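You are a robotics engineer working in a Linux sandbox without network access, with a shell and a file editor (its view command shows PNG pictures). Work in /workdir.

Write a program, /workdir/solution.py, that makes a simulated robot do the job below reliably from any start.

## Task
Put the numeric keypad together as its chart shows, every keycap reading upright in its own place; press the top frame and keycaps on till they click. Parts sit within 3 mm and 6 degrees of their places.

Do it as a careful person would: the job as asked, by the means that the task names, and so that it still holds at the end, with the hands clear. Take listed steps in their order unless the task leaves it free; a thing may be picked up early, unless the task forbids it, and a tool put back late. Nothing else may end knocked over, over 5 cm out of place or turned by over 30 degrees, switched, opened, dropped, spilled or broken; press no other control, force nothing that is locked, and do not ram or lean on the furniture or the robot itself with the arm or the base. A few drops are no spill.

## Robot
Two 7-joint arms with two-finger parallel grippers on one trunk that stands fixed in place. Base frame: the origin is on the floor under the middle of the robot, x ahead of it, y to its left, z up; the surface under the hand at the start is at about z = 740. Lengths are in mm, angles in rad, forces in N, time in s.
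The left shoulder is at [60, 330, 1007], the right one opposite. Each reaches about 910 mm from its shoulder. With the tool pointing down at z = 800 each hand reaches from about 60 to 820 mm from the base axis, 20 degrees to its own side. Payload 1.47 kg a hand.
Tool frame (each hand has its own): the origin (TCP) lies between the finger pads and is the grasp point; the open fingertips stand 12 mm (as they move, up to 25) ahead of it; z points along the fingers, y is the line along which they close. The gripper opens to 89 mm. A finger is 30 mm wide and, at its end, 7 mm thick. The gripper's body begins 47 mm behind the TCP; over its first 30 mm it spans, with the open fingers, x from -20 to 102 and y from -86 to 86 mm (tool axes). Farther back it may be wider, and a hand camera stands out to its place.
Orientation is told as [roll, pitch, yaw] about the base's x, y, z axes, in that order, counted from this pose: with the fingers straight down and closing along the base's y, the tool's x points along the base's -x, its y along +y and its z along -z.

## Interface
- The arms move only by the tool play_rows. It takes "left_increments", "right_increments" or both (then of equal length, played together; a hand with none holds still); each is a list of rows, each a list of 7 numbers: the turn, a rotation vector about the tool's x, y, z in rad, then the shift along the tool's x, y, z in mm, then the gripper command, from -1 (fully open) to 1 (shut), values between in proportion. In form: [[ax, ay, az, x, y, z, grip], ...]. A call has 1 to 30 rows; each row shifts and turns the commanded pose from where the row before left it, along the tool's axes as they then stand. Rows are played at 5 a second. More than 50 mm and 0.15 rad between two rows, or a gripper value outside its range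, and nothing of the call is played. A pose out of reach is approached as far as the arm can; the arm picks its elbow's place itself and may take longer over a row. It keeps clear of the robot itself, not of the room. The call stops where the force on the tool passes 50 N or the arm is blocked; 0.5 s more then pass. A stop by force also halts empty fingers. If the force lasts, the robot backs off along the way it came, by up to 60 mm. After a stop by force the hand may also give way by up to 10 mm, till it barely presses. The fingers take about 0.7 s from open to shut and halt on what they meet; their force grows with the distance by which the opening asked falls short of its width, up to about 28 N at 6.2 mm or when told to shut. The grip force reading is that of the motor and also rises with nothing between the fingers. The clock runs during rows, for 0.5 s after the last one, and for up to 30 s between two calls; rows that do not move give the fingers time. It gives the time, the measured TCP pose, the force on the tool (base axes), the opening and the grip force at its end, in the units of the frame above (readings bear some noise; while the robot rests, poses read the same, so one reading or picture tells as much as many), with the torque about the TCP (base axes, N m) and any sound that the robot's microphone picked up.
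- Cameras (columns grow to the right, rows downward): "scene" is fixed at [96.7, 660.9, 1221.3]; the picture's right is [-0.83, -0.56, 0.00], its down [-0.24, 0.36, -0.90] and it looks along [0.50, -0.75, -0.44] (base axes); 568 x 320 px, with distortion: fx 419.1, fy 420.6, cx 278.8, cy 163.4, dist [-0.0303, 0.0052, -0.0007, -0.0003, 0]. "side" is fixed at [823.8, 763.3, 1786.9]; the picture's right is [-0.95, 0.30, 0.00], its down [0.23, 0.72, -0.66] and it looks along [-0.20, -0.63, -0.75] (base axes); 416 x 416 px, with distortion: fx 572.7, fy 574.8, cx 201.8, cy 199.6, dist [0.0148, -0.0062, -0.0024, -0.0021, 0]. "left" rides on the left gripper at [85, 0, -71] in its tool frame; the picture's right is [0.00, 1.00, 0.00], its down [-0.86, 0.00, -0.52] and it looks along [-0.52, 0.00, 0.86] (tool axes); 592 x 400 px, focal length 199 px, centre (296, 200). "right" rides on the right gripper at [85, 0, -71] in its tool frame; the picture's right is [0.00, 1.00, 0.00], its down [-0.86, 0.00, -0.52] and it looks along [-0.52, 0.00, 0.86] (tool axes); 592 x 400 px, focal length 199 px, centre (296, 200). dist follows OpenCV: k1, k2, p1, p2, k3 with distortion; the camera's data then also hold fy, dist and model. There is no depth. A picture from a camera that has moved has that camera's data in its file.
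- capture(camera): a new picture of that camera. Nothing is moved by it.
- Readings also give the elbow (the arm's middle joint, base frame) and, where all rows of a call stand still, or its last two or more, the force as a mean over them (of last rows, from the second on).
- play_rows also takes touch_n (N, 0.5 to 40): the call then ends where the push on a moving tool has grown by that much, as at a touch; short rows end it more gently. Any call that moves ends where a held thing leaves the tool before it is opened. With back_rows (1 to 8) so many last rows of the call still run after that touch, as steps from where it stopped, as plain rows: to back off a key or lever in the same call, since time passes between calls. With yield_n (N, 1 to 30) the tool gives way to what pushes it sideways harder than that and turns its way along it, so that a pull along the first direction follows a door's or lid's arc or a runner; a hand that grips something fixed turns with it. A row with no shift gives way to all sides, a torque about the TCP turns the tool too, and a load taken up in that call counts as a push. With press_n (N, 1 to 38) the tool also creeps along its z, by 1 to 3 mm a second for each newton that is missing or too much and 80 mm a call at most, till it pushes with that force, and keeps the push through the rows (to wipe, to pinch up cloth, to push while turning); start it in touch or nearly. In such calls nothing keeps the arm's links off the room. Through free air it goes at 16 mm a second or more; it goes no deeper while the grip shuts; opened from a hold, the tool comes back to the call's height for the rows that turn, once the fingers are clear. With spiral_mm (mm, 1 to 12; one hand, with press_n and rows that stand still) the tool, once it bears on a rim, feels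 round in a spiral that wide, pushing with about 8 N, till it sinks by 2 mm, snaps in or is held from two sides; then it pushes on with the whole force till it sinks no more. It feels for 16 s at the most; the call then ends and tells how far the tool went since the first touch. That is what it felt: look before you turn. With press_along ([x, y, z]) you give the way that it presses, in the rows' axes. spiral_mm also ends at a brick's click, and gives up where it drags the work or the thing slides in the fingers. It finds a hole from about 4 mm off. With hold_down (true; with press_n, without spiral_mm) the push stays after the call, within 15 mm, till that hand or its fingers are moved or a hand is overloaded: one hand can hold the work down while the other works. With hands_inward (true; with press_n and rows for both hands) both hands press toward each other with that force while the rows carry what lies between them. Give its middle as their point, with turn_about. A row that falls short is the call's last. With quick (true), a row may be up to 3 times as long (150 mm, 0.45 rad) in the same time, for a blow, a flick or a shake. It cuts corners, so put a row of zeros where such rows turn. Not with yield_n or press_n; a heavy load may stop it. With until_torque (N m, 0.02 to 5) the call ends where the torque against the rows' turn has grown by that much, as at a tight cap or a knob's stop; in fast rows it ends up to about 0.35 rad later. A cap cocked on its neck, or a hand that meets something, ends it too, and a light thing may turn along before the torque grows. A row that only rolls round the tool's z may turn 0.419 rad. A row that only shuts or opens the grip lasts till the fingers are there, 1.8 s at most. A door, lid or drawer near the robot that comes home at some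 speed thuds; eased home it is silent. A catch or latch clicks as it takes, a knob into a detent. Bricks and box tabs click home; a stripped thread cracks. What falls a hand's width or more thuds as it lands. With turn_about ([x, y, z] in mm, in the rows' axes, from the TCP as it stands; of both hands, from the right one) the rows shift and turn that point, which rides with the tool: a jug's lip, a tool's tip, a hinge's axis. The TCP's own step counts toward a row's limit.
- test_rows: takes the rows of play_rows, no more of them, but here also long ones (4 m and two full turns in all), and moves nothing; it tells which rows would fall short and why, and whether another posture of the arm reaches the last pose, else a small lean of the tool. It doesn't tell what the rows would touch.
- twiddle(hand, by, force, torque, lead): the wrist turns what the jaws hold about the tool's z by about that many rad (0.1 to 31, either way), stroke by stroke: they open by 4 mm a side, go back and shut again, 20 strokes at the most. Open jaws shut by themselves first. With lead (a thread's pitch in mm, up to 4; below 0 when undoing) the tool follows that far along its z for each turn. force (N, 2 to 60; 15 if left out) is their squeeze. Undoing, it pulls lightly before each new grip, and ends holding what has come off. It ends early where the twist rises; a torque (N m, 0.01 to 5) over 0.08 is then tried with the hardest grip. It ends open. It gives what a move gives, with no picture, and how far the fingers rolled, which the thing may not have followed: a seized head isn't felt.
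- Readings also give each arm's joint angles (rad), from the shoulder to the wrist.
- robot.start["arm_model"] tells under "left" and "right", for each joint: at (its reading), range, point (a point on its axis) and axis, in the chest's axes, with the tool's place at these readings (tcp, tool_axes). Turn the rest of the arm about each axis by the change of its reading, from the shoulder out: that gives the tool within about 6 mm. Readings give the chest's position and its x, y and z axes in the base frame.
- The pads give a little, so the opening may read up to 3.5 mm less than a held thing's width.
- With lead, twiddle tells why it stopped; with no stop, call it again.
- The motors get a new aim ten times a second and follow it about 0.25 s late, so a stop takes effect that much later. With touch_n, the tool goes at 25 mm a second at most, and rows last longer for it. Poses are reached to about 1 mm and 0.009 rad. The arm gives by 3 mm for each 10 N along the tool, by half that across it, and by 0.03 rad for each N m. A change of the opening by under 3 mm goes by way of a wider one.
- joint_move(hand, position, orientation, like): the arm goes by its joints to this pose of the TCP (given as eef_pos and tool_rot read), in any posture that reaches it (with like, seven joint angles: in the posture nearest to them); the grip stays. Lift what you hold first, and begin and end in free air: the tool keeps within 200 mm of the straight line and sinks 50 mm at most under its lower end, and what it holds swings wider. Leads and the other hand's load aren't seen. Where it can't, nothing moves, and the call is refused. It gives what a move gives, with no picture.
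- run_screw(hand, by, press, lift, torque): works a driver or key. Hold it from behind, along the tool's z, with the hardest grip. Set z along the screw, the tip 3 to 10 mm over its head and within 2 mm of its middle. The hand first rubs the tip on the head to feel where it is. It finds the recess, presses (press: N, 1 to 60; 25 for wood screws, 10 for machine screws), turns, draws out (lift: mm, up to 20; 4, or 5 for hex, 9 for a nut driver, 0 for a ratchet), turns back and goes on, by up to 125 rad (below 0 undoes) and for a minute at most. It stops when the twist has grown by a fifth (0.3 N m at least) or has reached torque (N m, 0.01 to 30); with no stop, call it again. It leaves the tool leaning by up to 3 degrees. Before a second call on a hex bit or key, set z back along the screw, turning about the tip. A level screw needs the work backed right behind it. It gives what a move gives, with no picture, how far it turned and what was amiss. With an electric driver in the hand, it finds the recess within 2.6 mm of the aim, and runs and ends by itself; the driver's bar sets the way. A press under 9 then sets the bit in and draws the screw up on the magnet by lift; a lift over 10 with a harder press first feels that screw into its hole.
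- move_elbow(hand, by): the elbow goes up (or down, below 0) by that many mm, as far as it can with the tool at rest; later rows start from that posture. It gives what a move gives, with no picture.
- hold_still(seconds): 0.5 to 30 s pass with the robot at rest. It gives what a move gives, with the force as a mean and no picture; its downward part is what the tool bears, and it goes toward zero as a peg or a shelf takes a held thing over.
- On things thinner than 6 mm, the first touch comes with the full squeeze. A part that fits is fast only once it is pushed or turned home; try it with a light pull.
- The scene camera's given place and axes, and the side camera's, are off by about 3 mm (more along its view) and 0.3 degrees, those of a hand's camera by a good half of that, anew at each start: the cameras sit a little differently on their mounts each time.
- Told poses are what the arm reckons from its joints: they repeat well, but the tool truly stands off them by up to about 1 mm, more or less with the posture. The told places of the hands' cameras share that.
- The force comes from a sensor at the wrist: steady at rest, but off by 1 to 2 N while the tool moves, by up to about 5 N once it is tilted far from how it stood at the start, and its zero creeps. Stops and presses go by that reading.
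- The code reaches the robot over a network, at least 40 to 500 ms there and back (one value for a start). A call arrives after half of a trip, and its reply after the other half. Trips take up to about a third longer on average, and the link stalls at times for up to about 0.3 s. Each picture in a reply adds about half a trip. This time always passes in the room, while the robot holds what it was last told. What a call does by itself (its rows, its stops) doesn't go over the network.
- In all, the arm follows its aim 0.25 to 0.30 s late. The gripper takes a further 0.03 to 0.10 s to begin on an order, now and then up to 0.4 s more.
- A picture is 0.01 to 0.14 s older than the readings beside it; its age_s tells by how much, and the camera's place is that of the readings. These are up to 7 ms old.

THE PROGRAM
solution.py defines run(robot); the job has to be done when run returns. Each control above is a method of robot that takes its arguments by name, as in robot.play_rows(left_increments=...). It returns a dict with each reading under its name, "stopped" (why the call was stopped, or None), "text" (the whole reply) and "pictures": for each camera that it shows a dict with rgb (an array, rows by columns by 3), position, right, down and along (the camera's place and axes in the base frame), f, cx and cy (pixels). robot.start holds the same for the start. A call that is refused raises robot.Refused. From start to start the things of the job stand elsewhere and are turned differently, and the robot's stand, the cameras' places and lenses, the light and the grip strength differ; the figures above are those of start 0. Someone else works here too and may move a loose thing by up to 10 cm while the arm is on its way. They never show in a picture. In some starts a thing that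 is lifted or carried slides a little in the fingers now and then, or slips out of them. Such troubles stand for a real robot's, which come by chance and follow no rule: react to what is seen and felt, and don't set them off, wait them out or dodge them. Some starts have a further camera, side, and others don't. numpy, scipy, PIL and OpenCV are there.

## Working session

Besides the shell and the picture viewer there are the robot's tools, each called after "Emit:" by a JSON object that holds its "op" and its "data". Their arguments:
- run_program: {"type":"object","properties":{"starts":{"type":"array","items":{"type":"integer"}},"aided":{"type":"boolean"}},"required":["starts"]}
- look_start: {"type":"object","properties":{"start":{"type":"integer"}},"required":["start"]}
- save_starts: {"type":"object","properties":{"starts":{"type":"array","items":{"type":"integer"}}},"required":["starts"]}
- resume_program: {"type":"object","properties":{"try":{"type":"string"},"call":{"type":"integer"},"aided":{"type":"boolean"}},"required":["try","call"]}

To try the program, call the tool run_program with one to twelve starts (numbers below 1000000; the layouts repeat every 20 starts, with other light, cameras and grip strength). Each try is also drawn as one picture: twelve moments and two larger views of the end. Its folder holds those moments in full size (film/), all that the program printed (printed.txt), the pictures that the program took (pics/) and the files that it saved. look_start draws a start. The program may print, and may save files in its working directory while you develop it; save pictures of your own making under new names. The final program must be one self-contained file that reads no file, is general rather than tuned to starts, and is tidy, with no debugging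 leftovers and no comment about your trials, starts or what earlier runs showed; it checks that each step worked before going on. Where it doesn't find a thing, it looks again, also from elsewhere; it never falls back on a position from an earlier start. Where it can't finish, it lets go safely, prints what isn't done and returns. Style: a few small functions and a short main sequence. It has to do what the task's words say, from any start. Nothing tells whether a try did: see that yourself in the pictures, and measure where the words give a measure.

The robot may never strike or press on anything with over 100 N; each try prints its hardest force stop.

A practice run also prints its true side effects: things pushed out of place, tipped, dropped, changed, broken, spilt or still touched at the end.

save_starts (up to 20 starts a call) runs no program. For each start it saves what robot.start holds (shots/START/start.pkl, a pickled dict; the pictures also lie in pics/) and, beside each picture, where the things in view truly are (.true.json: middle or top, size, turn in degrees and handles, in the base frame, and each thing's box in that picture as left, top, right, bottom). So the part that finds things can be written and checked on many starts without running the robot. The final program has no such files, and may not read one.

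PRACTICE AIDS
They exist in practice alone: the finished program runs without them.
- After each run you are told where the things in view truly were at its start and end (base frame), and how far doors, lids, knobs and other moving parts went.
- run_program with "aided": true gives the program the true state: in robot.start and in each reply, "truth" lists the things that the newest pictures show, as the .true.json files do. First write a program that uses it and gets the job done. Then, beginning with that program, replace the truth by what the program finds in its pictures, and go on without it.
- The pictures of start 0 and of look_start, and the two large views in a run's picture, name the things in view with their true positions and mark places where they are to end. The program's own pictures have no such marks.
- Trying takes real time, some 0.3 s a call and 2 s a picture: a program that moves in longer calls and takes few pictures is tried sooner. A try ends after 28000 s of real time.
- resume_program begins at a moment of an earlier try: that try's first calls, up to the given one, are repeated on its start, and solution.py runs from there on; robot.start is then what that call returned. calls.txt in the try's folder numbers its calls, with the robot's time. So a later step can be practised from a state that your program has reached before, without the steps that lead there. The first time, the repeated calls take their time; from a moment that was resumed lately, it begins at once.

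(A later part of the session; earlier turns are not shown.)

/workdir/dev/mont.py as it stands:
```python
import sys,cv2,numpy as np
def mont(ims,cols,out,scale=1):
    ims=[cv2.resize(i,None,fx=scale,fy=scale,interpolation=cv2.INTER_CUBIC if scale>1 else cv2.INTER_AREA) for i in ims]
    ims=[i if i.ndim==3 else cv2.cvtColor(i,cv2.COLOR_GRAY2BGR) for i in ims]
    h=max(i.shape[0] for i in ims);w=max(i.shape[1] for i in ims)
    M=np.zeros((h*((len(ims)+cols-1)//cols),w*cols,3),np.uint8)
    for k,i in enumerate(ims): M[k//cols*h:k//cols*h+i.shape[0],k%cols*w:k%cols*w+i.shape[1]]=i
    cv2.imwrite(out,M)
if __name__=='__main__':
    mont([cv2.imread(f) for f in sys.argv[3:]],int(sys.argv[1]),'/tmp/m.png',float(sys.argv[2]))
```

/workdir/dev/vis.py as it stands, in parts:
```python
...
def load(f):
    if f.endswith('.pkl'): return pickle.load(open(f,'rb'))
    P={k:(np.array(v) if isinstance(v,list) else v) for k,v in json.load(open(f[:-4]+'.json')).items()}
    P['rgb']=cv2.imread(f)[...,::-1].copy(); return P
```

```bash
cd /workdir/runs/004*; grep -v "772\]\|775\]\|745\]" printed.txt | cut -c1-700
```

```text
right go [ 400 -400  800] -> [ 400.6 -400.4  799.7] [-0.004, 0.001, -1.998] F [-0.1, 0.5, 0.2] q [0.234, -0.077, -0.449, 2.679, -0.061, 0.534, -1.304] 3.8
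still [400.4, -400.1, 799.6] [-0.002, 0.001, -1.996] [0.3, 0.1, -0.1] 5.0 None
still [400.4, -400.1, 799.6] [-0.002, 0.001, -1.996] [0.3, 0.1, -0.1] 6.2 None
still [400.4, -400.1, 799.6] [-0.002, 0.001, -1.996] [0.3, 0.1, -0.1] 7.3 None
zero [400.4, -400.1, 799.6] [-0.002, 0.001, -1.996] [0.4, 0.0, 0.0] 8.2 None
zero [400.4, -400.1, 799.6] [-0.002, 0.001, -1.996] [0.5, 0.0, 0.1] 9.1 None
zero [400.4, -400.1, 799.6] [-0.002, 0.001, -1.996] [0.4, 0.0, 0.0] 10.0 None
x+.2 [400.4, -400.1, 799.6] [-0.002, 0.001, -1.996] [0.6, 0.0, -0.1] 10.9 None
x+.2 [400.4, -400.1, 799.6] [-0.002, 0.001, -1.996] [0.5, 0.1, 0.0] 11.8 None
x+.2 [400.4, -400.1, 799.6] [-0.002, 0.001, -1.996] [0.5, 0.2, 0.2] 12.8 None
x+.2 [401.3, -399.7, 799.6] [-0.002, 0.0, -1.996] [0.2, 0.1, -0.3] 13.7 None
x+.2 [401.3, -399.7, 799.6] [-0.002, 0.001, -1.996] [0.2, 0.1, -0.1] 14.6 None
x+.2 [401.9, -400.6, 799.7] [-0.002, 0.001, -1.996] [0.1, 0.3, -0.1] 15.5 None
x-.2 [401.9, -400.5, 799.7] [-0.002, 0.001, -1.996] [0.1, 0.1, -0.2] 16.4 None
x-.2 [401.2, -399.6, 799.9] [-0.002, 0.0, -1.996] [-0.2, 0.2, -0.2] 17.2 None
x-.2 [401.2, -399.7, 799.9] [-0.002, 0.001, -1.996] [-0.2, 0.4, -0.2] 18.1 None
x-.2 [400.4, -399.9, 799.8] [-0.002, 0.0, -1.996] [0.1, 0.5, -0.1] 19.1 None
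x-.2 [400.5, -399.9, 799.8] [-0.002, 0.001, -1.996] [0.0, 0.3, -0.2] 20.0 None
x-.2 [400.5, -399.9, 799.8] [-0.002, 0.001, -1.996] [0.0, 0.3, -0.1] 20.9 None
y+1 [400.1, -399.2, 800.0] [-0.002, 0.001, -1.996] [-0.3, 0.1, 0.3] 21.8 None
y+1 [400.2, -397.6, 799.7] [-0.002, 0.0, -1.996] [0.0, 0.1, 0.1] 22.7 None
y+1 [400.7, -396.5, 799.8] [-0.002, 0.0, -1.996] [0.0, 0.1, -0.1] 23.6 None
y-1 [400.1, -398.2, 800.0] [-0.002, 0.001, -1.996] [0.2, 0.0, 0.0] 24.5 None
y-1 [400.8, -398.9, 799.8] [-0.002, 0.001, -1.996] [0.0, -0.1, -0.1] 25.4 None
y-1 [400.5, -400.2, 799.7] [-0.002, 0.001, -1.996] [0.1, 0.1, -0.2] 26.3 None
z-5 [400.5, -400.3, 794.6] [-0.004, 0.001, -1.996] [0.0, 0.4, 0.0] 27.2 None
z-5 [400.6, -400.5, 789.1] [-0.004, 0.0, -1.996] [-0.3, 0.4, 0.3] 28.1 None
z-5 [400.4, -400.1, 784.0] [-0.004, 0.001, -1.996] [-0.2, 0.8, -0.1] 29.0 None
right go [ 400 -400  800] -> [ 399.2 -400.1  800.8] [0.005, -0.003, -2.005] F [-0.2, 0.4, 0.3] q [0.229, -0.087, -0.443, 2.69, -0.086, 0.529, -1.274] 29.9
right go [ 400 -400  800] -> [ 400.9 -399.9  800. ] [-0.002, 0.0, -1.997] F [0.4, 0.1, 0.0] q [0.234, -0.077, -0.447, 2.681, -0.063, 0.534, -1.302] 30.8
right go [ 400 -400  800] -> [ 399.5 -400.3  799.9] [-0.002, 0.0, -1.997] F [0.5, 0.4, 0.1] q [0.232, -0.08, -0.447, 2.683, -0.065, 0.534, -1.302] 31.7
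grip 89 88.7 0.1 [ 399.6 -400.3  800. ]
STOP stopped in row 22 (right hand): the force on the tool changed by as much as was asked; the commanded pose now lies on the row's line, as far along as the tool got
touch [400.3, -399.4, 752.1] [-0.002, 0.0, -2.005] [0.0, 0.4, 0.6] 38.6 stopped in row 22 (right hand): the force on the tool changed by as much as was asked; the commanded pose now lies on the row's line, as far along as the tool got
still [400.3, -399.4, 752.1] [-0.002, 0.0, -2.005] [0.0, 0.1, 0.4] 39.8 None
grip 76 76.0 0.0 [ 399.7 -400.6  774.3]
STOP stopped in row 18 (right hand): the force on the tool changed by as much as was asked; the commanded pose now lies on the row's line, as far along as the tool got
touch [400.1, -399.5, 756.9] [0.002, -0.007, -1.998] [0.0, 0.1, 0.0] 47.1 stopped in row 18 (right hand): the force on the tool changed by as much as was asked; the commanded pose now lies on the row's line, as far along as the tool got
still [400.2, -399.5, 757.0] [0.002, -0.007, -1.998] [0.0, 0.5, 0.1] 48.2 None
grip 66 66.1 0.2 [ 399.3 -400.8  775.4]
STOP stopped in row 14 (right hand): the force on the tool changed by as much as was asked; the commanded pose now lies on the row's line, as far along as the tool got
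touch [400.7, -399.4, 759.7] [0.002, -0.007, -1.998] [0.2, 0.2, 0.5] 54.7 stopped in row 14 (right hand): the force on the tool changed by as much as was asked; the commanded pose now lies on the row's line, as far along as the tool got
still [400.8, -399.3, 759.7] [0.004, -0.007, -1.998] [0.2, 0.4, 0.3] 55.9 None
grip 45 44.7 0.0 [ 399.7 -400.7  775.3]
STOP stopped in row 11 (right hand): the force on the tool changed by as much as was asked; the commanded pose now lies on the row's line, as far along as the tool got
touch [400.0, -399.7, 763.5] [-0.003, -0.002, -1.999] [-0.2, 0.4, 0.5] 61.6 stopped in row 11 (right hand): the force on the tool changed by as much as was asked; the commanded pose now lies on the row's line, as far along as the tool got
still [400.1, -399.7, 763.5] [-0.003, -0.002, -1.999] [-0.1, 0.4, 0.6] 62.8 None
grip 30 29.9 0.1 [ 399.5 -400.1  774.6]
STOP stopped in row 10 (right hand): the force on the tool changed by as much as was asked; the commanded pose now lies on the row's line, as far along as the tool got
touch [400.5, -399.9, 764.5] [-0.002, 0.0, -1.998] [0.1, 0.2, 0.7] 68.3 stopped in row 10 (right hand): the force on the tool changed by as much as was asked; the commanded pose now lies on the row's line, as far along as the tool got
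still [400.5, -399.9, 764.5] [-0.002, 0.0, -2.0] [0.0, 0.3, 0.4] 69.5 None
grip 18 18.0 0.1 [ 400.  -400.6  774.8]
STOP stopped in row 9 (right hand): the force on the tool changed by as much as was asked; the commanded pose now lies on the row's line, as far along as the tool got
touch [400.0, -399.7, 764.9] [0.006, 0.0, -1.998] [0.0, 0.3, 0.5] 75.0 stopped in row 9 (right hand): the force on the tool changed by as much as was asked; the commanded pose now lies on the row's line, as far along as the tool got
still [399.9, -399.8, 764.9] [0.006, 0.002, -1.998] [0.1, 0.2, 0.4] 76.1 None
grip 8 8.1 0.0 [ 399.9 -399.6  775.3]
STOP stopped in row 9 (right hand): the force on the tool changed by as much as was asked; the commanded pose now lies on the row's line, as far along as the tool got
touch [400.2, -399.9, 764.9] [0.005, 0.0, -1.998] [0.1, 0.5, 0.3] 81.5 stopped in row 9 (right hand): the force on the tool changed by as much as was asked; the commanded pose now lies on the row's line, as far along as the tool got
still [400.2, -399.9, 764.9] [0.005, 0.002, -2.0] [0.3, 0.6, 0.0] 82.7 None
grip 0 0.0 22.6 [ 399.9 -400.   775. ]
STOP stopped in row 10 (right hand): the force on the tool changed by as much as was asked; the commanded pose now lies on the row's line, as far along as the tool got
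touch [400.3, -399.7, 764.1] [0.003, 0.0, -2.007] [0.1, 0.2, 0.5] 88.7 stopped in row 10 (right hand): the force on the tool changed by as much as was asked; the commanded pose now lies on the row's line, as far along as the tool got
still [400.3, -399.8, 764.1] [0.003, 0.0, -2.009] [0.1, 0.4, 0.4] 89.9 None
clock: 89.9
left_eef_pos: [616.2, 216.1, 979.7]
left_tool_rot: [0.0, 0.0, 0.0]
left_ft_force: [0.4, 0.3, -0.2]
left_mean force: [0.35, 0.26, -0.38]
left_torque: [-0.04, 0.05, 0.01]
left_opening: 88.7
left_grip_force: 0.1
left_joint angles: [-0.482, 0.449, 0.855, 1.578, -0.349, 1.276, -2.714]
left_elbow: [218.0, 367.9, 1255.8]
right_eef_pos: [400.3, -399.8, 764.1]
right_tool_rot: [0.003, 0.0, -2.009]
right_ft_force: [0.1, 0.4, 0.4]
right_mean force: [0.09, 0.32, 0.38]
right_torque: [-0.05, 0.03, -0.02]
right_opening: 0.0
right_grip_force: 22.5
right_joint angles: [0.223, 0.056, -0.415, 2.697, 0.058, 0.391, -1.377]
right_elbow: [127.1, -336.0, 1296.9]
chest position: [0.1, -0.1, 1007.0]
chest axes: [[1.0, 0.0, 0.0], [0.0, 1.0, 0.0], [0.0, 0.0, 1.0]]
{'stopped': None, 'text': 'right hand would fall short: row 1 (row 1: the arm is stretched; short by 118.0 mm and 0.0 rad; no clear posture reaches the last pose from here)', 'right hand would fall short': 'row 1 (row 1: the arm is stretched; short by 118.0 mm and 0.0 rad; no clear posture reaches the last pose from here)', 'truth': [{'name': 'keypad case', 'centre': [572.0, -60.0, 749.0], 'size': [104.0, 164.0, 18.0], 'yaw': -90.0, 'tilt': 0, 'foot_top_z': [740.0, 758.0]}, {'name': 'switch board', 'centre': [554.0, -229.0, 746.0], 'size': [92.0, 144.0, 13.0], 'yaw': -114.0, 'tilt': 0, 'foot_top_z': [740.0, 753.0]}, {'name': 'top frame', 'centre': [659.0, -402.0, 750.0], 'size': [104.0, 164.
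clock: 95.3
left_eef_pos: [616.2, 216.2, 979.6]
left_tool_rot: [0.0, 0.0, 0.0]
left_ft_force: [0.0, 0.0, -0.4]
left_torque: [-0.02, -0.01, 0.01]
left_opening: 88.7
left_grip_force: 0.1
left_joint angles: [-0.482, 0.449, 0.855, 1.578, -0.349, 1.276, -2.714]
left_elbow: [218.0, 367.9, 1255.8]
right_eef_pos: [500.3, -299.8, 900.4]
right_tool_rot: [-0.002, 0.002, 1.497]
right_ft_force: [0.1, 0.4, 0.0]
right_torque: [-0.07, 0.03, -0.01]
right_opening: 0.0
right_grip_force: 22.9
right_joint angles: [0.321, -0.012, -0.253, 2.257, -0.005, 0.894, 1.717]
right_elbow: [109.2, -326.9, 1301.0]
chest position: [0.1, -0.1, 1007.0]
chest axes: [[1.0, 0.0, 0.0], [0.0, 1.0, 0.0], [0.0, 0.0, 1.0]]
```

```bash
cd /workdir/dev; cat > t3.py <<'E'
from vis import *
from scipy.optimize import least_squares
from scipy.spatial.transform import Rotation as Rot
from scipy.ndimage import map_coordinates, gaussian_filter
np.set_printoptions(precision=3,suppress=True,linewidth=200)
def box(cx,cy,w,h,z,sign,nw,nh,m=1.5):
    out=[]
    for s in (-1,1):
        for t in np.linspace(-w/2+m,w/2-m,nw): out.append([cx+t,cy+s*h/2,z,0,s*sign,0])
        for t in np.linspace(-h/2+m,h/2-m,nh): out.append([cx+s*w/2,cy+t,z,s*sign,0,0])
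    return out
def ring(cx,cy,r,z,sign,n=12):
    return [[cx+r*np.cos(a),cy+r*np.sin(a),z,sign*np.cos(a),sign*np.sin(a),0] for a in np.arange(n)*2*np.pi/n]
D=dict(pitch=26,y0=44,win=19,ent=55,fz=7,fw=104,fh=164,ry=70,rw=56,rh=14,rz=20,
       bw=92,bh=144,bz=1.6,stem=5.5,sz=13,hx=41,hy=66,hr=4.2,by0=44,
       cw=104,ch=164,cz=18,iw=98,ih=158,riby=31,ribw=77,ribh=3.5,ribz=9)
def models(d):
    g=[(i*d['pitch'],-j*d['pitch']) for j in range(4) for i in (-1,0,1)]
    fr=sum([box(x,y+d['y0'],d['win'],d['win'],d['fz'],-1,4,4,3) for x,y in g],[])+box(0,d['y0']-4*d['pitch'],d['ent'],d['win'],d['fz'],-1,10,4,3)+box(0,0,d['fw'],d['fh'],d['fz'],1,20,30,8)
    bo=sum([box(x,y+d['by0'],d['stem'],d['stem'],d['sz'],1,2,2,1.8) for x,y in g+[(0,-4*d['pitch'])]],[])+box(0,0,d['bw'],d['bh'],d['bz'],-1,20,30,12)+sum([ring(a*d['hx'],b*d['hy'],d['hr'],d['bz'],1) for a in(-1,1) for b in (-1,1)],[])
    ca=box(0,0,d['cw'],d['ch'],d['cz'],1,20,30,8)+box(0,0,d['iw'],d['ih'],d['cz'],-1,20,30,8)+sum([box(0,d['riby']-j*d['pitch'],d['ribw'],d['ribh'],d['ribz'],1,12,1,1.7) for j in range(4)],[])
    return dict(frame=np.array(fr),board=np.array(bo),case=np.array(ca))
d='../runs/003_start14/'
poses=dict(case=[399,-261,np.radians(79)],board=[565,-413,np.radians(-71)],frame=[561,-640,np.radians(-45)])
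V=[(n,load(d+f'{n}{k}.pkl')) for n in poses for k in range(4)]
def proj(P,cal,pose,X,dv):
    W=X@Rot.from_euler('z',pose[2]).as_matrix().T+[pose[0],pose[1],740]
    A=np.array([P['right'],P['down'],P['along']])
    c=Rot.from_rotvec((cal[3:6]+dv[3:])*1e-3).apply((W-P['position']-dv[:3])@A.T-cal[:3])
    return c[:,:2]/c[:,2:]*(P['f']+cal[6])+[P['cx']-.5,P['cy']-.5]
keys=[k for k in D if k not in ('pitch','cz')]
x=np.r_[np.zeros(7),np.ravel(list(poses.values())),[D[k] for k in keys],np.zeros(6*len(V))]
def unpack(x):
    dd=dict(D); dd.update(zip(keys,x[16:16+len(keys)]))
    return x[:7],dict(zip(poses,x[7:16].reshape(3,3))),dd,x[16+len(keys):].reshape(-1,6)
for it,R in enumerate((6,5,4,3,2,2,1.5)):
    cal,ps,dd,dv=unpack(x); M=models(dd); obs=[]
    for (n,P),v in zip(V,dv):
        m=M[n]; im=P['rgb'].astype(float)@([1,0,-.8] if n=='case' else [1,0,-.2]); im=gaussian_filter(im,.6)
        u=proj(P,cal,ps[n],m[:,:3],v); t=proj(P,cal,ps[n],m[:,:3]+np.cross(m[:,3:],[0,0,.1]),v)-u
        nn=np.c_[t[:,1],-t[:,0]]; nn/=np.linalg.norm(nn,axis=1)[:,None]
        nn*=np.sign(((proj(P,cal,ps[n],m[:,:3]+.1*m[:,3:],v)-u)*nn).sum(1))[:,None]
        s=np.arange(-R,R+.01,.1); S=lambda o:map_coordinates(im,(u[:,None]+nn[:,None]*(s+o)[None,:,None]).T[::-1],order=3,cval=np.nan).T
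        g=np.nan_to_num(S(-.6)-S(.6)); k=g.argmax(1); ok=(g.max(1)>4)&(k>0)&(k<len(s)-1)&(u[:,1]<235)
        obs.append((ok,(u+nn*s[k][:,None])[ok],nn[ok]))
    def res(x):
        cal,ps,dd,dv=unpack(x); M=models(dd); r=[]
        for (n,P),v,(ok,q,nn) in zip(V,dv,obs):
            e=((proj(P,cal,ps[n],M[n][ok,:3],v)-q)*nn).sum(1); c=R/6
            r.append(np.sign(e)*c*np.sqrt(np.log1p((e/c)**2)))
        return np.concatenate(r+[(dv*[1,1,1,.3,.3,.3]).ravel(),(x[16:16+len(keys)]-[D[k] for k in keys])*(10 if it<3 else .2),[cal[6]*(10 if it<3 else .01)]])
    o=least_squares(res,x,max_nfev=8); x=o.x; print(R,np.median(abs(o.fun)),len(o.fun))
cal,ps,dd,dv=unpack(x); print(cal); print({k:(v[:2],np.degrees(v[2])) for k,v in ps.items()}); print({k:round(float(v),2) for k,v in dd.items()}); print(dv)
pickle.dump((cal,ps,dv),open('/tmp/cal14.pkl','wb'))
E
time python3 t3.py
```

```text
6 0.20136541410993147 2867
5 0.14416393081072162 3035
4 0.11783674380104739 2926
3 0.09932809822046675 2907
2 0.09586300321944125 2880
2 0.09795741796285591 2884
1.5 0.094319427340437 2844
[  0.905   0.683  -2.664  -0.485  22.942 -40.534  -0.051]
{'case': (array([ 397.625, -262.093]), np.float64(75.94672149469417)), 'board': (array([ 563.963, -413.144]), np.float64(-74.08871304893046)), 'frame': (array([ 560.155, -640.069]), np.float64(-47.44255238414806))}
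{'pitch': 26.0, 'y0': 43.91, 'win': 18.97, 'ent': 55.49, 'fz': 8.95, 'fw': 104.15, 'fh': 164.17, 'ry': 70.0, 'rw': 56.0, 'rh': 14.0, 'rz': 20.0, 'bw': 91.68, 'bh': 143.6, 'bz': 2.03, 'stem': 5.61, 'sz': 12.89, 'hx': 40.89, 'hy': 65.83, 'hr': 4.54, 'by0': 45.41, 'cw': 104.07, 'ch': 164.03, 'cz': 18.0, 'iw': 98.14, 'ih': 158.42, 'riby': 30.98, 'ribw': 75.79, 'ribh': 3.88, 'ribz': 12.22}
[[-0.188 -0.438 -0.108 -0.375  0.906 -0.418]
 [ 0.075  0.095 -0.035 -0.449  0.326 -0.508]
 [ 0.152  0.183  0.288 -0.017  0.041  0.397]
 [-0.038  0.159 -0.058  0.772 -0.383  0.824]
 [ 0.237  0.027 -0.323  0.24  -0.299 -0.117]
 [ 0.443  0.194  0.111  0.185 -0.192 -0.311]
 [-1.312 -0.49   0.179  1.343 -0.035  0.058]
 [ 0.633  0.268  0.02  -0.225  0.592  0.484]
 [-0.327  0.277 -0.103 -1.051 -0.436  0.186]
 [-0.088  0.196  0.032 -0.205  0.937  0.394]
 [ 0.384 -0.095 -0.058  0.421 -0.469 -0.448]
 [ 0.033 -0.379  0.051 -0.638 -0.986 -0.54 ]]
real	0m22.784s
user	0m27.438s
sys	0m0.154s
```

```bash
cd /workdir/dev; sed -i 's/return np.concatenate(r+\[/return np.concatenate(r+[cal[3:6]*.2,/; s/by0=44/by0=45/; s/fz=7/fz=9/; s/ribz=9/ribz=12/; s/bz=1.6/bz=2/' t3.py; cat >> t3.py <<'E'
M=models(dd); ims=[]
for (n,P),v in zip(V,dv):
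    im=cv2.resize(cv2.convertScaleAbs(P['rgb'][:260,90:500,::-1],alpha=1.4),None,fx=2.2,fy=2.2,interpolation=cv2.INTER_CUBIC)
    for u in proj(P,cal,ps[n],M[n][:,:3],v): cv2.circle(im,tuple(((u+.5-[90,0])*2.2*16-8).astype(int)),14,(0,0,255),-1,cv2.LINE_AA,4)
    ims.append(im)
mont([ims[i] for i in (1,3,5,6)],2,'/tmp/m.png')
E
python3 t3.py
```

```text
6 0.14480355040779963 2870
5 0.1318054353773265 3123
4 0.10590132649378528 3104
3 0.09454095481484814 2981
2 0.09498581460334078 3117
2 0.09743401453555789 3116
1.5 0.09464955656709048 3091
[-0.804  0.544 -2.885 -0.573 -1.009 -0.613 -0.016]
{'case': (array([ 397.659, -262.12 ]), np.float64(78.61269148162343)), 'board': (array([ 563.408, -413.364]), np.float64(-71.42775163907139)), 'frame': (array([ 560.158, -640.075]), np.float64(-44.77295091251409))}
{'pitch': 26.0, 'y0': 43.9, 'win': 18.97, 'ent': 55.49, 'fz': 9.08, 'fw': 104.15, 'fh': 164.17, 'ry': 70.0, 'rw': 56.0, 'rh': 14.0, 'rz': 20.0, 'bw': 91.84, 'bh': 143.88, 'bz': 1.9, 'stem': 5.65, 'sz': 12.93, 'hx': 40.96, 'hy': 65.95, 'hr': 4.54, 'by0': 47.96, 'cw': 104.15, 'ch': 164.14, 'cz': 18.0, 'iw': 98.22, 'ih': 158.52, 'riby': 30.98, 'ribw': 75.8, 'ribh': 3.88, 'ribz': 12.3}
[[ 0.03  -0.407 -0.124 -0.074  0.82  -0.409]
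 [ 0.134 -0.053 -0.061 -0.408  0.504 -0.446]
 [-0.041  0.157  0.275  0.116 -0.03   0.383]
 [-0.122  0.303 -0.089  0.979 -0.379  0.843]
 [-0.139 -0.062 -0.324  0.125 -0.259 -0.109]
 [-0.051 -0.137  0.107  0.323 -0.219 -0.445]
 [ 0.149 -0.042  0.204 -0.258  0.215  0.158]
 [ 0.041  0.241  0.019 -0.111  0.119  0.238]
 [-0.134  0.33  -0.078 -0.998 -0.375  0.221]
 [-0.051  0.011  0.048 -0.046  0.741  0.246]
 [ 0.214 -0.162 -0.04   0.497 -0.517 -0.406]
 [-0.027 -0.181  0.066 -0.399 -1.07  -0.546]]
```

View /tmp/m.png

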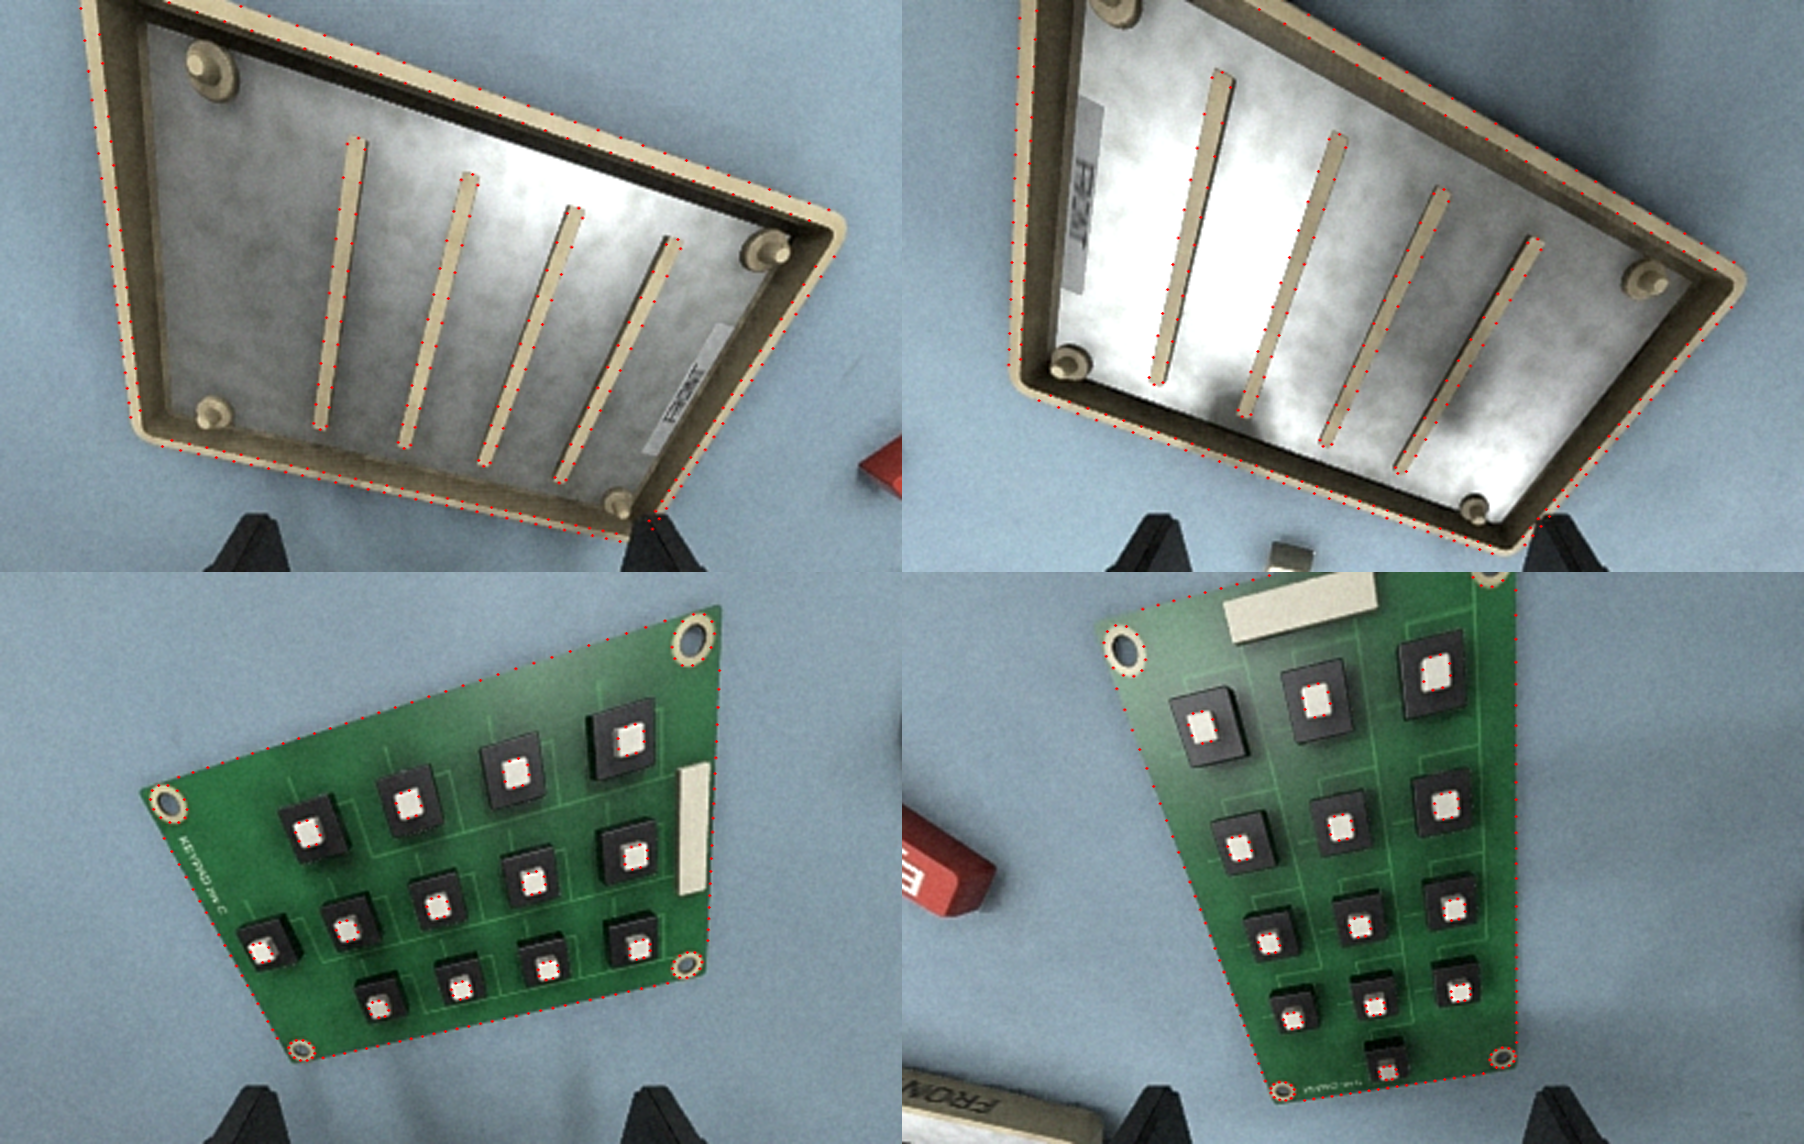

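```bash
cd /workdir/dev; cat > core.py <<'E'
from collections import namedtuple

import cv2
import numpy as np
from scipy.ndimage import map_coordinates
from scipy.optimize import least_squares
from scipy.spatial.transform import Rotation

TABLE = 740.0
PITCH = 26.0
DOWN = np.diag([-1.0, 1.0, -1.0])
UP = np.array([0.0, 0.0, 1.0])
SHOULDER = {"left": np.array([60.0, 330.0]), "right": np.array([60.0, -330.0])}
SLOTS = {sign: ((col - (len(row) - 1) / 2) * PITCH, 44.0 - line * PITCH)
         for line, row in enumerate(["789", "456", "123", "0+=", "E"]) for col, sign in enumerate(row)}


def wrap(angle):
    return (angle + np.pi) % (2 * np.pi) - np.pi


def heading(yaw):
    return np.array([np.cos(yaw), np.sin(yaw)])


def turn_of(pose):
    return Rotation.from_euler("ZYX", [pose[3], pose[5], pose[4]]).as_matrix()


def placed(pose, points):
    return np.asarray(points, float) @ turn_of(pose).T + pose[:3]


def flat(x, y, yaw, z=TABLE):
    return np.array([x, y, z, yaw, 0.0, 0.0])


def outline(x, y, z, width, length, light_inside, corner, gap):
    sign, points = (1 if light_inside else -1), []
    spread = lambda size: np.linspace(-1, 1, int((size - 2 * corner) / gap) + 2) * (size / 2 - corner)
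    for side in (-1, 1):
        points += [[x + t, y + side * length / 2, z, 0, side * sign, 0] for t in spread(width)]
        points += [[x + side * width / 2, y + t, z, side * sign, 0, 0] for t in spread(length)]
    return points


Part = namedtuple("Part", "name edges channel")
CASE = Part("case", np.vstack(
    [outline(0, 0, 18, 104, 164, True, 8, 5), outline(0, 0, 18, 98.2, 158.4, False, 8, 5)]
    + [outline(0, 31 - i * PITCH, 12.2, 76, 3.9, True, 1.9, 5) for i in range(4)]), (1, 0, -0.8))
BOARD = Part("switch board", np.vstack(
    [outline(0, 0, 2, 91.9, 143.9, False, 12, 8)]
    + [outline(x, y + 4, 13, 5.6, 5.6, True, 1.8, 3) for x, y in SLOTS.values()]), (1, 0, -0.2))
FRAME = Part("top frame", np.vstack(
    [outline(0, 0, 9, 104, 164, True, 8, 6)]
    + [outline(x, y, 9, 55.5 if sign == "E" else 19, 19, False, 3, 5) for sign, (x, y) in SLOTS.items()]),
    (1, 0, -0.2))


def tip_length(opening):
    return np.interp(opening, [0, 8, 18, 30, 45, 66, 76, 89], [24.2, 24.9, 24.9, 24.6, 23.5, 19.7, 16.9, 12.1])


class View:
    def __init__(self, picture, mount, opening):
        axes = np.array([picture["right"], picture["down"], picture["along"]])
        self.picture, self.opening, self.rgb = picture, opening, np.float32(picture["rgb"])
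        self.axes = Rotation.from_rotvec(mount[3:]).as_matrix() @ axes
        self.origin = picture["position"] + mount[:3] @ axes
        self.focal, self.centre = picture["f"], np.array([picture["cx"], picture["cy"]]) - 0.5
        self.clear = np.ones(self.rgb.shape[:2], np.uint8)
        self.clear[335:] = 0
        for side in (-1, 1):
            for near, far, thick in ((tip_length(opening) + 2, -32, 12), (-18, -50, 70)):
                block = np.array([[side * (opening / 2 + y), x - 85, z + 71] for x in (-17, 17)
                                  for y in (-2, thick) for z in (near, far)])
                block = block @ np.array([[1, 0, 0], [0, -0.856, -0.517], [0, -0.517, 0.856]])
                cv2.fillConvexPoly(self.clear, cv2.convexHull(np.int32(self.pixel(block))), 0)

    def pixel(self, seen):
        return seen[..., :2] / np.maximum(seen[..., 2:], 1e-3) * self.focal + self.centre

    def project(self, points):
        return self.pixel((points - self.origin) @ self.axes.T)

    def sees(self, pixels):
        return map_coordinates(self.clear, np.moveaxis(pixels, -1, 0)[::-1], order=0) > 0


def find_edges(view, grey, part, pose, reach):
    points, normals = part.edges[:, :3], part.edges[:, 3:]
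    at = view.project(placed(pose, points))
    along = view.project(placed(pose, points + 0.1 * np.cross(normals, UP))) - at
    across = along[:, ::-1] * [1, -1] / (np.linalg.norm(along, axis=1, keepdims=True) + 1e-9)
    steps = np.arange(-reach - 0.6, reach + 0.61, 0.2)
    lines = at[:, None] + across[:, None] * steps[:, None]
    values = cv2.remap(grey, np.float32(lines), None, cv2.INTER_CUBIC)
    drops = values[:, :-6] - values[:, 6:]
    best = drops.argmax(1)
    seen = view.sees(lines).all(1)
    found = seen & (drops.max(1) > 4) & (best > 0) & (best < drops.shape[1] - 1)
    return seen, found, at + across * steps[best + 3, None], across


def fit(view, part, pose, slack=(5, 5, 2, 0.1, 0.01, 0.01), reaches=(7, 5, 3, 2, 2)):
    grey = cv2.GaussianBlur(view.rgb @ np.float32(part.channel), (0, 0), 0.7)
    guess = np.array(pose, float)
    for reach in reaches:
        seen, found, edge, across = find_edges(view, grey, part, pose, reach)
        misses = lambda p: ((view.project(placed(p, part.edges[found, :3])) - edge[found]) * across[found]).sum(1)
        soft = lambda miss: np.sign(miss) * np.sqrt(np.log1p((miss * 5 / reach) ** 2))
        pose = least_squares(lambda p: np.r_[soft(misses(p)), (p - guess) / slack], pose, x_scale=slack, max_nfev=8).x
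    return pose, np.sum(abs(misses(pose)) < 0.8) / max(seen.sum(), len(seen) / 4)


def tool_axes(yaw, lean):
    return Rotation.from_euler("ZY", [yaw, lean]).as_matrix() @ DOWN


class Arm:
    def __init__(self, robot, side):
        self.robot, self.side, self.reply = robot, side, robot.start
        self.mount, self.grip = np.zeros(6), -1.0
        self.aim = np.r_[self.read("eef_pos"), 0.0, 0.0]
        wrist = self.read("joint angles")[6] * (1 if side == "left" else -1)
        self.aim[3] = self.bearing(self.aim) + np.pi + wrist
        self.aim = self.pose()

    def read(self, name):
        return np.array(self.reply[f"{self.side}_{name}"])

    def bearing(self, at):
        x, y = at[:2] - SHOULDER[self.side]
        return np.arctan2(y, x)

    def unwound(self, at, yaw):
        return self.bearing(at) + (yaw - self.bearing(at)) % (2 * np.pi)

    def pose(self):
        _, lean, yaw = self.read("tool_rot")
        return np.r_[self.read("eef_pos"), self.aim[3] + wrap(yaw - self.aim[3]), lean]

    def play(self, rows, **options):
        self.reply = self.robot.play_rows(**{f"{self.side}_increments": rows}, **options)
        return self.reply["stopped"]

    def move(self, goal, step=40.0, **options):
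        change = np.array(goal, float) - self.aim
        count = int(max(np.linalg.norm(change[:3]) / step, np.linalg.norm(change[3:]) / 0.14)) + 1
        path, rows = np.linspace(self.aim, goal, count + 1), []
        for here, there in zip(path, path[1:]):
            axes = tool_axes(*here[3:])
            spin = Rotation.from_matrix(axes.T @ tool_axes(*there[3:])).as_rotvec()
            rows.append(np.r_[spin, (there - here)[:3] @ axes, self.grip].tolist())
        for first in range(0, count, 20):
            self.aim = path[min(first + 20, count)]
            if self.play(rows[first:first + 20], **options):
                share = np.clip((self.pose() - path[0])[:3] @ change[:3] / (change[:3] @ change[:3] + 1e-9), 0, 1)
                self.aim = path[0] + share * change
                return self.reply["stopped"]

    def shift(self, by, **options):
        return self.move(self.aim + np.r_[by, 0, 0], **options)

    def jaws(self, opening):
        self.grip = float(np.clip(1 - 2 * opening / 89, -1, 1))
        self.play([[0, 0, 0, 0, 0, 0, self.grip]])
        return float(self.read("opening"))

    def look(self):
        self.reply = self.robot.capture(camera=self.side)
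        return View(self.reply["pictures"][self.side], self.mount, float(self.read("opening")))


def calibrate(arm, part, pose, views):
    sights = []
    for view in views:
        fitted, score = fit(view, part, pose, slack=(5, 5, 5, 0.1, 0.05, 0.05))
        print('cal', fitted, score)
        sights.append((placed(fitted, part.edges[::8, :3]) - view.origin) @ view.axes.T)

    def misfit(x):
        errors = [x[:6] / [2, 2, 3, 0.003, 0.003, 0.003]]
        for view, sight in zip(views, sights):
            camera = View(view.picture, x[:6], view.opening)
            errors.append((sight @ camera.axes + camera.origin - placed(flat(*x[6:]), part.edges[::8, :3])).ravel())
        return np.concatenate(errors)
    best = least_squares(misfit, np.r_[arm.mount, pose[[0, 1, 3]]], x_scale="jac")
    arm.mount = best.x[:6]
    print('mount', best.x, np.std(best.fun[6:]))
    return flat(*best.x[6:])
E
cat > dbg.py <<'E'

import pickle
np.set_printoptions(precision=3, suppress=True, linewidth=200)
def snap(arm, name):
    v = arm.look()
    pickle.dump(dict(picture=dict(v.picture), mount=arm.mount, opening=v.opening, tcp=arm.pose(), rot=arm.read('tool_rot'), truth=arm.reply.get('truth')), open(name + '.pkl', 'wb'))
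    cv2.imwrite(name + '.png', v.picture['rgb'][..., ::-1])
    return v
def say(arm, tag, *names):
    o = arm.reply
    extra = {k: v for k, v in o.items() if not k.startswith(('left', 'right', 'chest', 'text', 'truth', 'pictures', 'clock')) and v}
    tr = [(t['name'], t['centre'], t['yaw'], t['tilt'], t['foot_top_z']) for t in o.get('truth') or [] if any(n in t['name'] for n in names)]
    print(tag, o['clock'], arm.read('eef_pos'), arm.read('tool_rot'), 'F', arm.read('ft_force'), 'T', arm.read('torque'), 'op', arm.read('opening'), arm.read('grip_force'), {k: str(v)[:150] for k, v in extra.items()}, tr)
NAMES = dict(zip('0123456789+=E', [n + ' keycap' for n in 'zero one two three four five six seven eight nine plus equals enter'.split()]))
def true_pose(o, name):
    t = [t for t in o['truth'] if t['name'] == name][0]
    return flat(t['centre'][0], t['centre'][1], np.radians(t['yaw']))
E
cat > e1.py <<'E'

def run(robot):
    L, R = Arm(robot, 'left'), Arm(robot, 'right')
    print(L.aim, R.aim)
    L.move([380, 450, 1000, 1.0, 0])
    case, board, frame = [true_pose(robot.start, n) for n in ('keypad case', 'switch board', 'top frame')]
    def over(p, yaw, z, back=0): 
        xy = p[:2] + back * heading(yaw)
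        return np.r_[xy, z, R.unwound(xy, yaw), 0]
    views = []
    for k, rel in enumerate((5.3, 3.14, 1.0)):
        R.move(over(case, R.bearing(case) + rel, 805, 45)); views.append(snap(R, f'cal{k}'))
    case = calibrate(R, CASE, case, views)
    gy = board[3] + np.pi / 2
    if abs(wrap(gy - R.bearing(board))) < 1: gy += np.pi
    R.move(over(board, gy, 800, 45))
    board, s = fit(snap(R, 'b0'), BOARD, board); print('board', board, s)
    g = placed(board, [0, 9, 0])
    R.jaws(76); R.move(over(g, gy, 780)); R.move(over(g, gy, TABLE + 3 + 19.7), step=5); say(R, 'down')
    R.jaws(58); say(R, 'grip', 'board')
    R.shift([0, 0, 30], step=10); say(R, 'lift', 'board')
    b, s = fit(snap(R, 'b1'), BOARD, board + [0, 0, 30, 0, 0, 0], slack=(3, 3, 2, .05, .05, .05)); print('held', b, s, R.pose())
    t = R.pose(); dy = wrap(case[3] - b[3]); goal = placed(case, [0, -4, 24])
    xyz = goal + Rotation.from_euler('z', dy).apply(t[:3] - b[:3])
    R.move(over(xyz, t[3] + dy, t[2])); R.move(over(xyz, t[3] + dy, xyz[2]), step=3)
    v = snap(R, 'b2'); b, s = fit(v, BOARD, np.r_[goal, case[3], 0, 0], slack=(3, 3, 2, .05, .05, .05)); print('held', b, s, 'goal', goal, case)
    print('case', fit(v, CASE, case))
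    R.move(R.aim + np.r_[(goal - b[:3])[:2], -2, wrap(case[3] - b[3]), 0]); say(R, 'corr')
    R.shift([0, 0, -14], step=1, touch_n=5); say(R, 'in', 'board', 'case')
    snap(R, 'b3')
    R.jaws(74); say(R, 'open', 'board', 'case'); R.shift([0, 0, 40], step=10)
    R.move(over(case, R.aim[3], 810, 45))
    v = snap(R, 'b4'); print(fit(v, CASE, case), fit(v, BOARD, np.r_[placed(case, [0, -4, 12]), case[3], 0, 0]))
    gy = frame[3]
    R.jaws(30)
    R.move(over(frame, gy, 805, 45))
    frame, s = fit(snap(R, 'f0'), FRAME, frame); print('frame', frame, s)
    g = placed(frame, [0, 70, 0])
    R.move(over(g, gy, 795)); R.move(over(g, gy, TABLE + 10.5 + 24.9), step=5); say(R, 'down')
    R.jaws(0); say(R, 'grip', 'frame')
    R.shift([0, 0, 35], step=10); say(R, 'lift', 'frame')
    b, s = fit(snap(R, 'f1'), FRAME, frame + [0, 0, 35, 0, 0, 0], slack=(3, 3, 4, .05, .1, .1)); print('held', b, s, R.pose())
    t = R.pose(); dy = wrap(case[3] - b[3]); goal = placed(case, [0, 0, 26])
    xyz = goal + Rotation.from_euler('z', dy).apply(t[:3] - b[:3])
    R.move(over(xyz, t[3] + dy, t[2])); R.move(over(xyz, t[3] + dy, xyz[2]), step=3)
    v = snap(R, 'f2'); b, s = fit(v, FRAME, np.r_[goal, case[3], b[4:]], slack=(3, 3, 2, .05, .05, .05)); print('held', b, s, 'goal', goal, case)
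    R.move(R.aim + np.r_[(goal - b[:3])[:2], -2, 0, 0]); say(R, 'corr')
    R.shift([0, 0, -16], step=1, touch_n=5); say(R, 'in', 'frame', 'case')
    snap(R, 'f3')
    R.shift([0, 0, -10], step=1, touch_n=15); say(R, 'in', 'frame', 'case')
    print(R.reply['text'])
    R.jaws(30); say(R, 'open', 'frame', 'case'); R.shift([0, 0, 30], step=10)
    R.move(over(case, R.aim[3], 815, 45))
    v = snap(R, 'f4'); print(fit(v, FRAME, case + [0, 0, 13, 0, 0, 0], slack=(3, 3, 4, .05, .1, .1)))
E
cat core.py dbg.py e1.py > ../solution.py
```

```text
(no output)
```

Emit:
{"op": "run_program", "data": {"starts": [0], "aided": true}}

```text
start 0: the program crashed; ended at 6 s after 3 calls; force stops 0; side effects: none; picture: runs/005_start0/film.png
truly, at the start (base frame, mm): keypad case middle [572.0, -60.0, 749.0], turned -90.0 degrees; switch board middle [554.0, -229.0, 746.0], turned -114.0 degrees; top frame middle [659.0, -402.0, 750.0], turned 108.0 degrees; seven keycap middle [478.0, 57.0, 746.0], turned -103.0 degrees; eight keycap middle [677.0, 76.0, 746.0], turned -29.0 degrees; nine keycap middle [505.0, 244.0, 746.0], turned 69.0 degrees; four keycap middle [546.0, 148.0, 746.0], turned -2.0 degrees; five keycap middle [614.0, 185.0, 746.0], turned -23.0 degrees; six keycap middle [717.0, 7.0, 746.0], turned -80.0 degrees; one keycap middle [549.0, 76.0, 746.0], turned -32.0 degrees; two keycap middle [571.0, 35.0, 746.0], turned -84.0 degrees; three keycap middle [399.0, 190.0, 746.0], turned -178.0 degrees; zero keycap middle [663.0, 143.0, 746.0], turned -79.0 degrees; plus keycap middle [445.0, -28.0, 746.0], turned 2.0 degrees; equals keycap middle [747.0, 163.0, 746.0], turned -53.0 degrees; enter keycap middle [690.0, -161.0, 746.0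], turned -153.0 degrees
truly, at the end (base frame, mm): keypad case middle [572.0, -60.0, 749.0], turned -90.0 degrees; switch board middle [554.0, -229.0, 746.0], turned -114.0 degrees; top frame middle [659.0, -402.0, 750.0], turned 108.0 degrees; seven keycap middle [478.0, 57.0, 746.0], turned -103.0 degrees; eight keycap middle [677.0, 76.0, 746.0], turned -29.0 degrees; nine keycap middle [505.0, 244.0, 746.0], turned 69.0 degrees; four keycap middle [546.0, 148.0, 746.0], turned -2.0 degrees; five keycap middle [614.0, 185.0, 746.0], turned -23.0 degrees; six keycap middle [717.0, 7.0, 746.0], turned -80.0 degrees; one keycap middle [549.0, 76.0, 746.0], turned -32.0 degrees; two keycap middle [571.0, 35.0, 746.0], turned -84.0 degrees; three keycap middle [399.0, 190.0, 746.0], turned -178.0 degrees; zero keycap middle [663.0, 143.0, 746.0], turned -79.0 degrees; plus keycap middle [445.0, -28.0, 746.0], turned 2.0 degrees; equals keycap middle [747.0, 163.0, 746.0], turned -53.0 degrees; enter keycap middle [690.0, -161.0, 746.0], turned -153.0 degrees
[616.2 216.1 979.7   0.    0. ] [ 377.3   -103.9   1065.3      6.283    0.002]
Traceback (most recent call last):
  File "solution.py", line 220, in run
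    R.move(over(case, R.bearing(case) + rel, 805, 45)); views.append(snap(R, f'cal{k}'))
                                                                     ~~~~^^^^^^^^^^^^^^
  File "solution.py", line 196, in snap
    v = arm.look()
  File "solution.py", line 172, in look
    return View(self.reply["pictures"][self.side], self.mount, float(self.read("opening")))
                                                                     ~~~~~~~~~^^^^^^^^^^^
  File "solution.py", line 130, in read
    return np.array(self.reply[f"{self.side}_{name}"])
                    ~~~~~~~~~~^^^^^^^^^^^^^^^^^^^^^^^
KeyError: 'right_opening'
```

```bash
cd /workdir/runs/005*; grep -v "^left\|^chest" printed.txt | cut -c1-420; python3 /workdir/dev/mont.py 3 1.1 b1.png b2.png b3.png b4.png f1.png f2.png f3.png f4.png
```

```text
[616.2 216.1 979.7   0.    0. ] [ 377.3   -103.9   1065.3      6.283    0.002]
Traceback (most recent call last):
  File "solution.py", line 220, in run
    R.move(over(case, R.bearing(case) + rel, 805, 45)); views.append(snap(R, f'cal{k}'))
                                                                     ~~~~^^^^^^^^^^^^^^
  File "solution.py", line 196, in snap
    v = arm.look()
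  File "solution.py", line 172, in look
    return View(self.reply["pictures"][self.side], self.mount, float(self.read("opening")))
                                                                     ~~~~~~~~~^^^^^^^^^^^
  File "solution.py", line 130, in read
    return np.array(self.reply[f"{self.side}_{name}"])
                    ~~~~~~~~~~^^^^^^^^^^^^^^^^^^^^^^^
KeyError: 'right_opening'[ WARN:0@0.010] global loadsave.cpp:275 findDecoder imread_('b1.png'): can't open/read file: check file path/integrity
[ WARN:0@0.010] global loadsave.cpp:275 findDecoder imread_('b2.png'): can't open/read file: check file path/integrity
[ WARN:0@0.011] global loadsave.cpp:275 findDecoder imread_('b3.png'): can't open/read file: check file path/integrity
[ WARN:0@0.011] global loadsave.cpp:275 findDecoder imread_('b4.png'): can't open/read file: check file path/integrity
[ WARN:0@0.011] global loadsave.cpp:275 findDecoder imread_('f1.png'): can't open/read file: check file path/integrity
[ WARN:0@0.011] global loadsave.cpp:275 findDecoder imread_('f2.png'): can't open/read file: check file path/integrity
[ WARN:0@0.011] global loadsave.cpp:275 findDecoder imread_('f3.png'): can't open/read file: check file path/integrity
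[ WARN:0@0.011] global loadsave.cpp:275 findDecoder imread_('f4.png'): can't open/read file: check file path/integrity
Traceback (most recent call last):
  File "/workdir/dev/mont.py", line 10, in <module>
    mont([cv2.imread(f) for f in sys.argv[3:]],int(sys.argv[1]),'/tmp/m.png',float(sys.argv[2]))
    ~~~~^^^^^^^^^^^^^^^^^^^^^^^^^^^^^^^^^^^^^^^^^^^^^^^^^^^^^^^^^^^^^^^^^^^^^^^^^^^^^^^^^^^^^^^^
  File "/workdir/dev/mont.py", line 3, in mont
    ims=[cv2.resize(i,None,fx=scale,fy=scale,interpolation=cv2.INTER_CUBIC if scale>1 else cv2.INTER_AREA) for i in ims]
         ~~~~~~~~~~^^^^^^^^^^^^^^^^^^^^^^^^^^^^^^^^^^^^^^^^^^^^^^^^^^^^^^^^^^^^^^^^^^^^^^^^^^^^^^^^^^^^^^^
cv2.error: OpenCV(4.12.0) /io/opencv/modules/imgproc/src/resize.cpp:4208: error: (-215:Assertion failed) !ssize.empty() in function 'resize'
```

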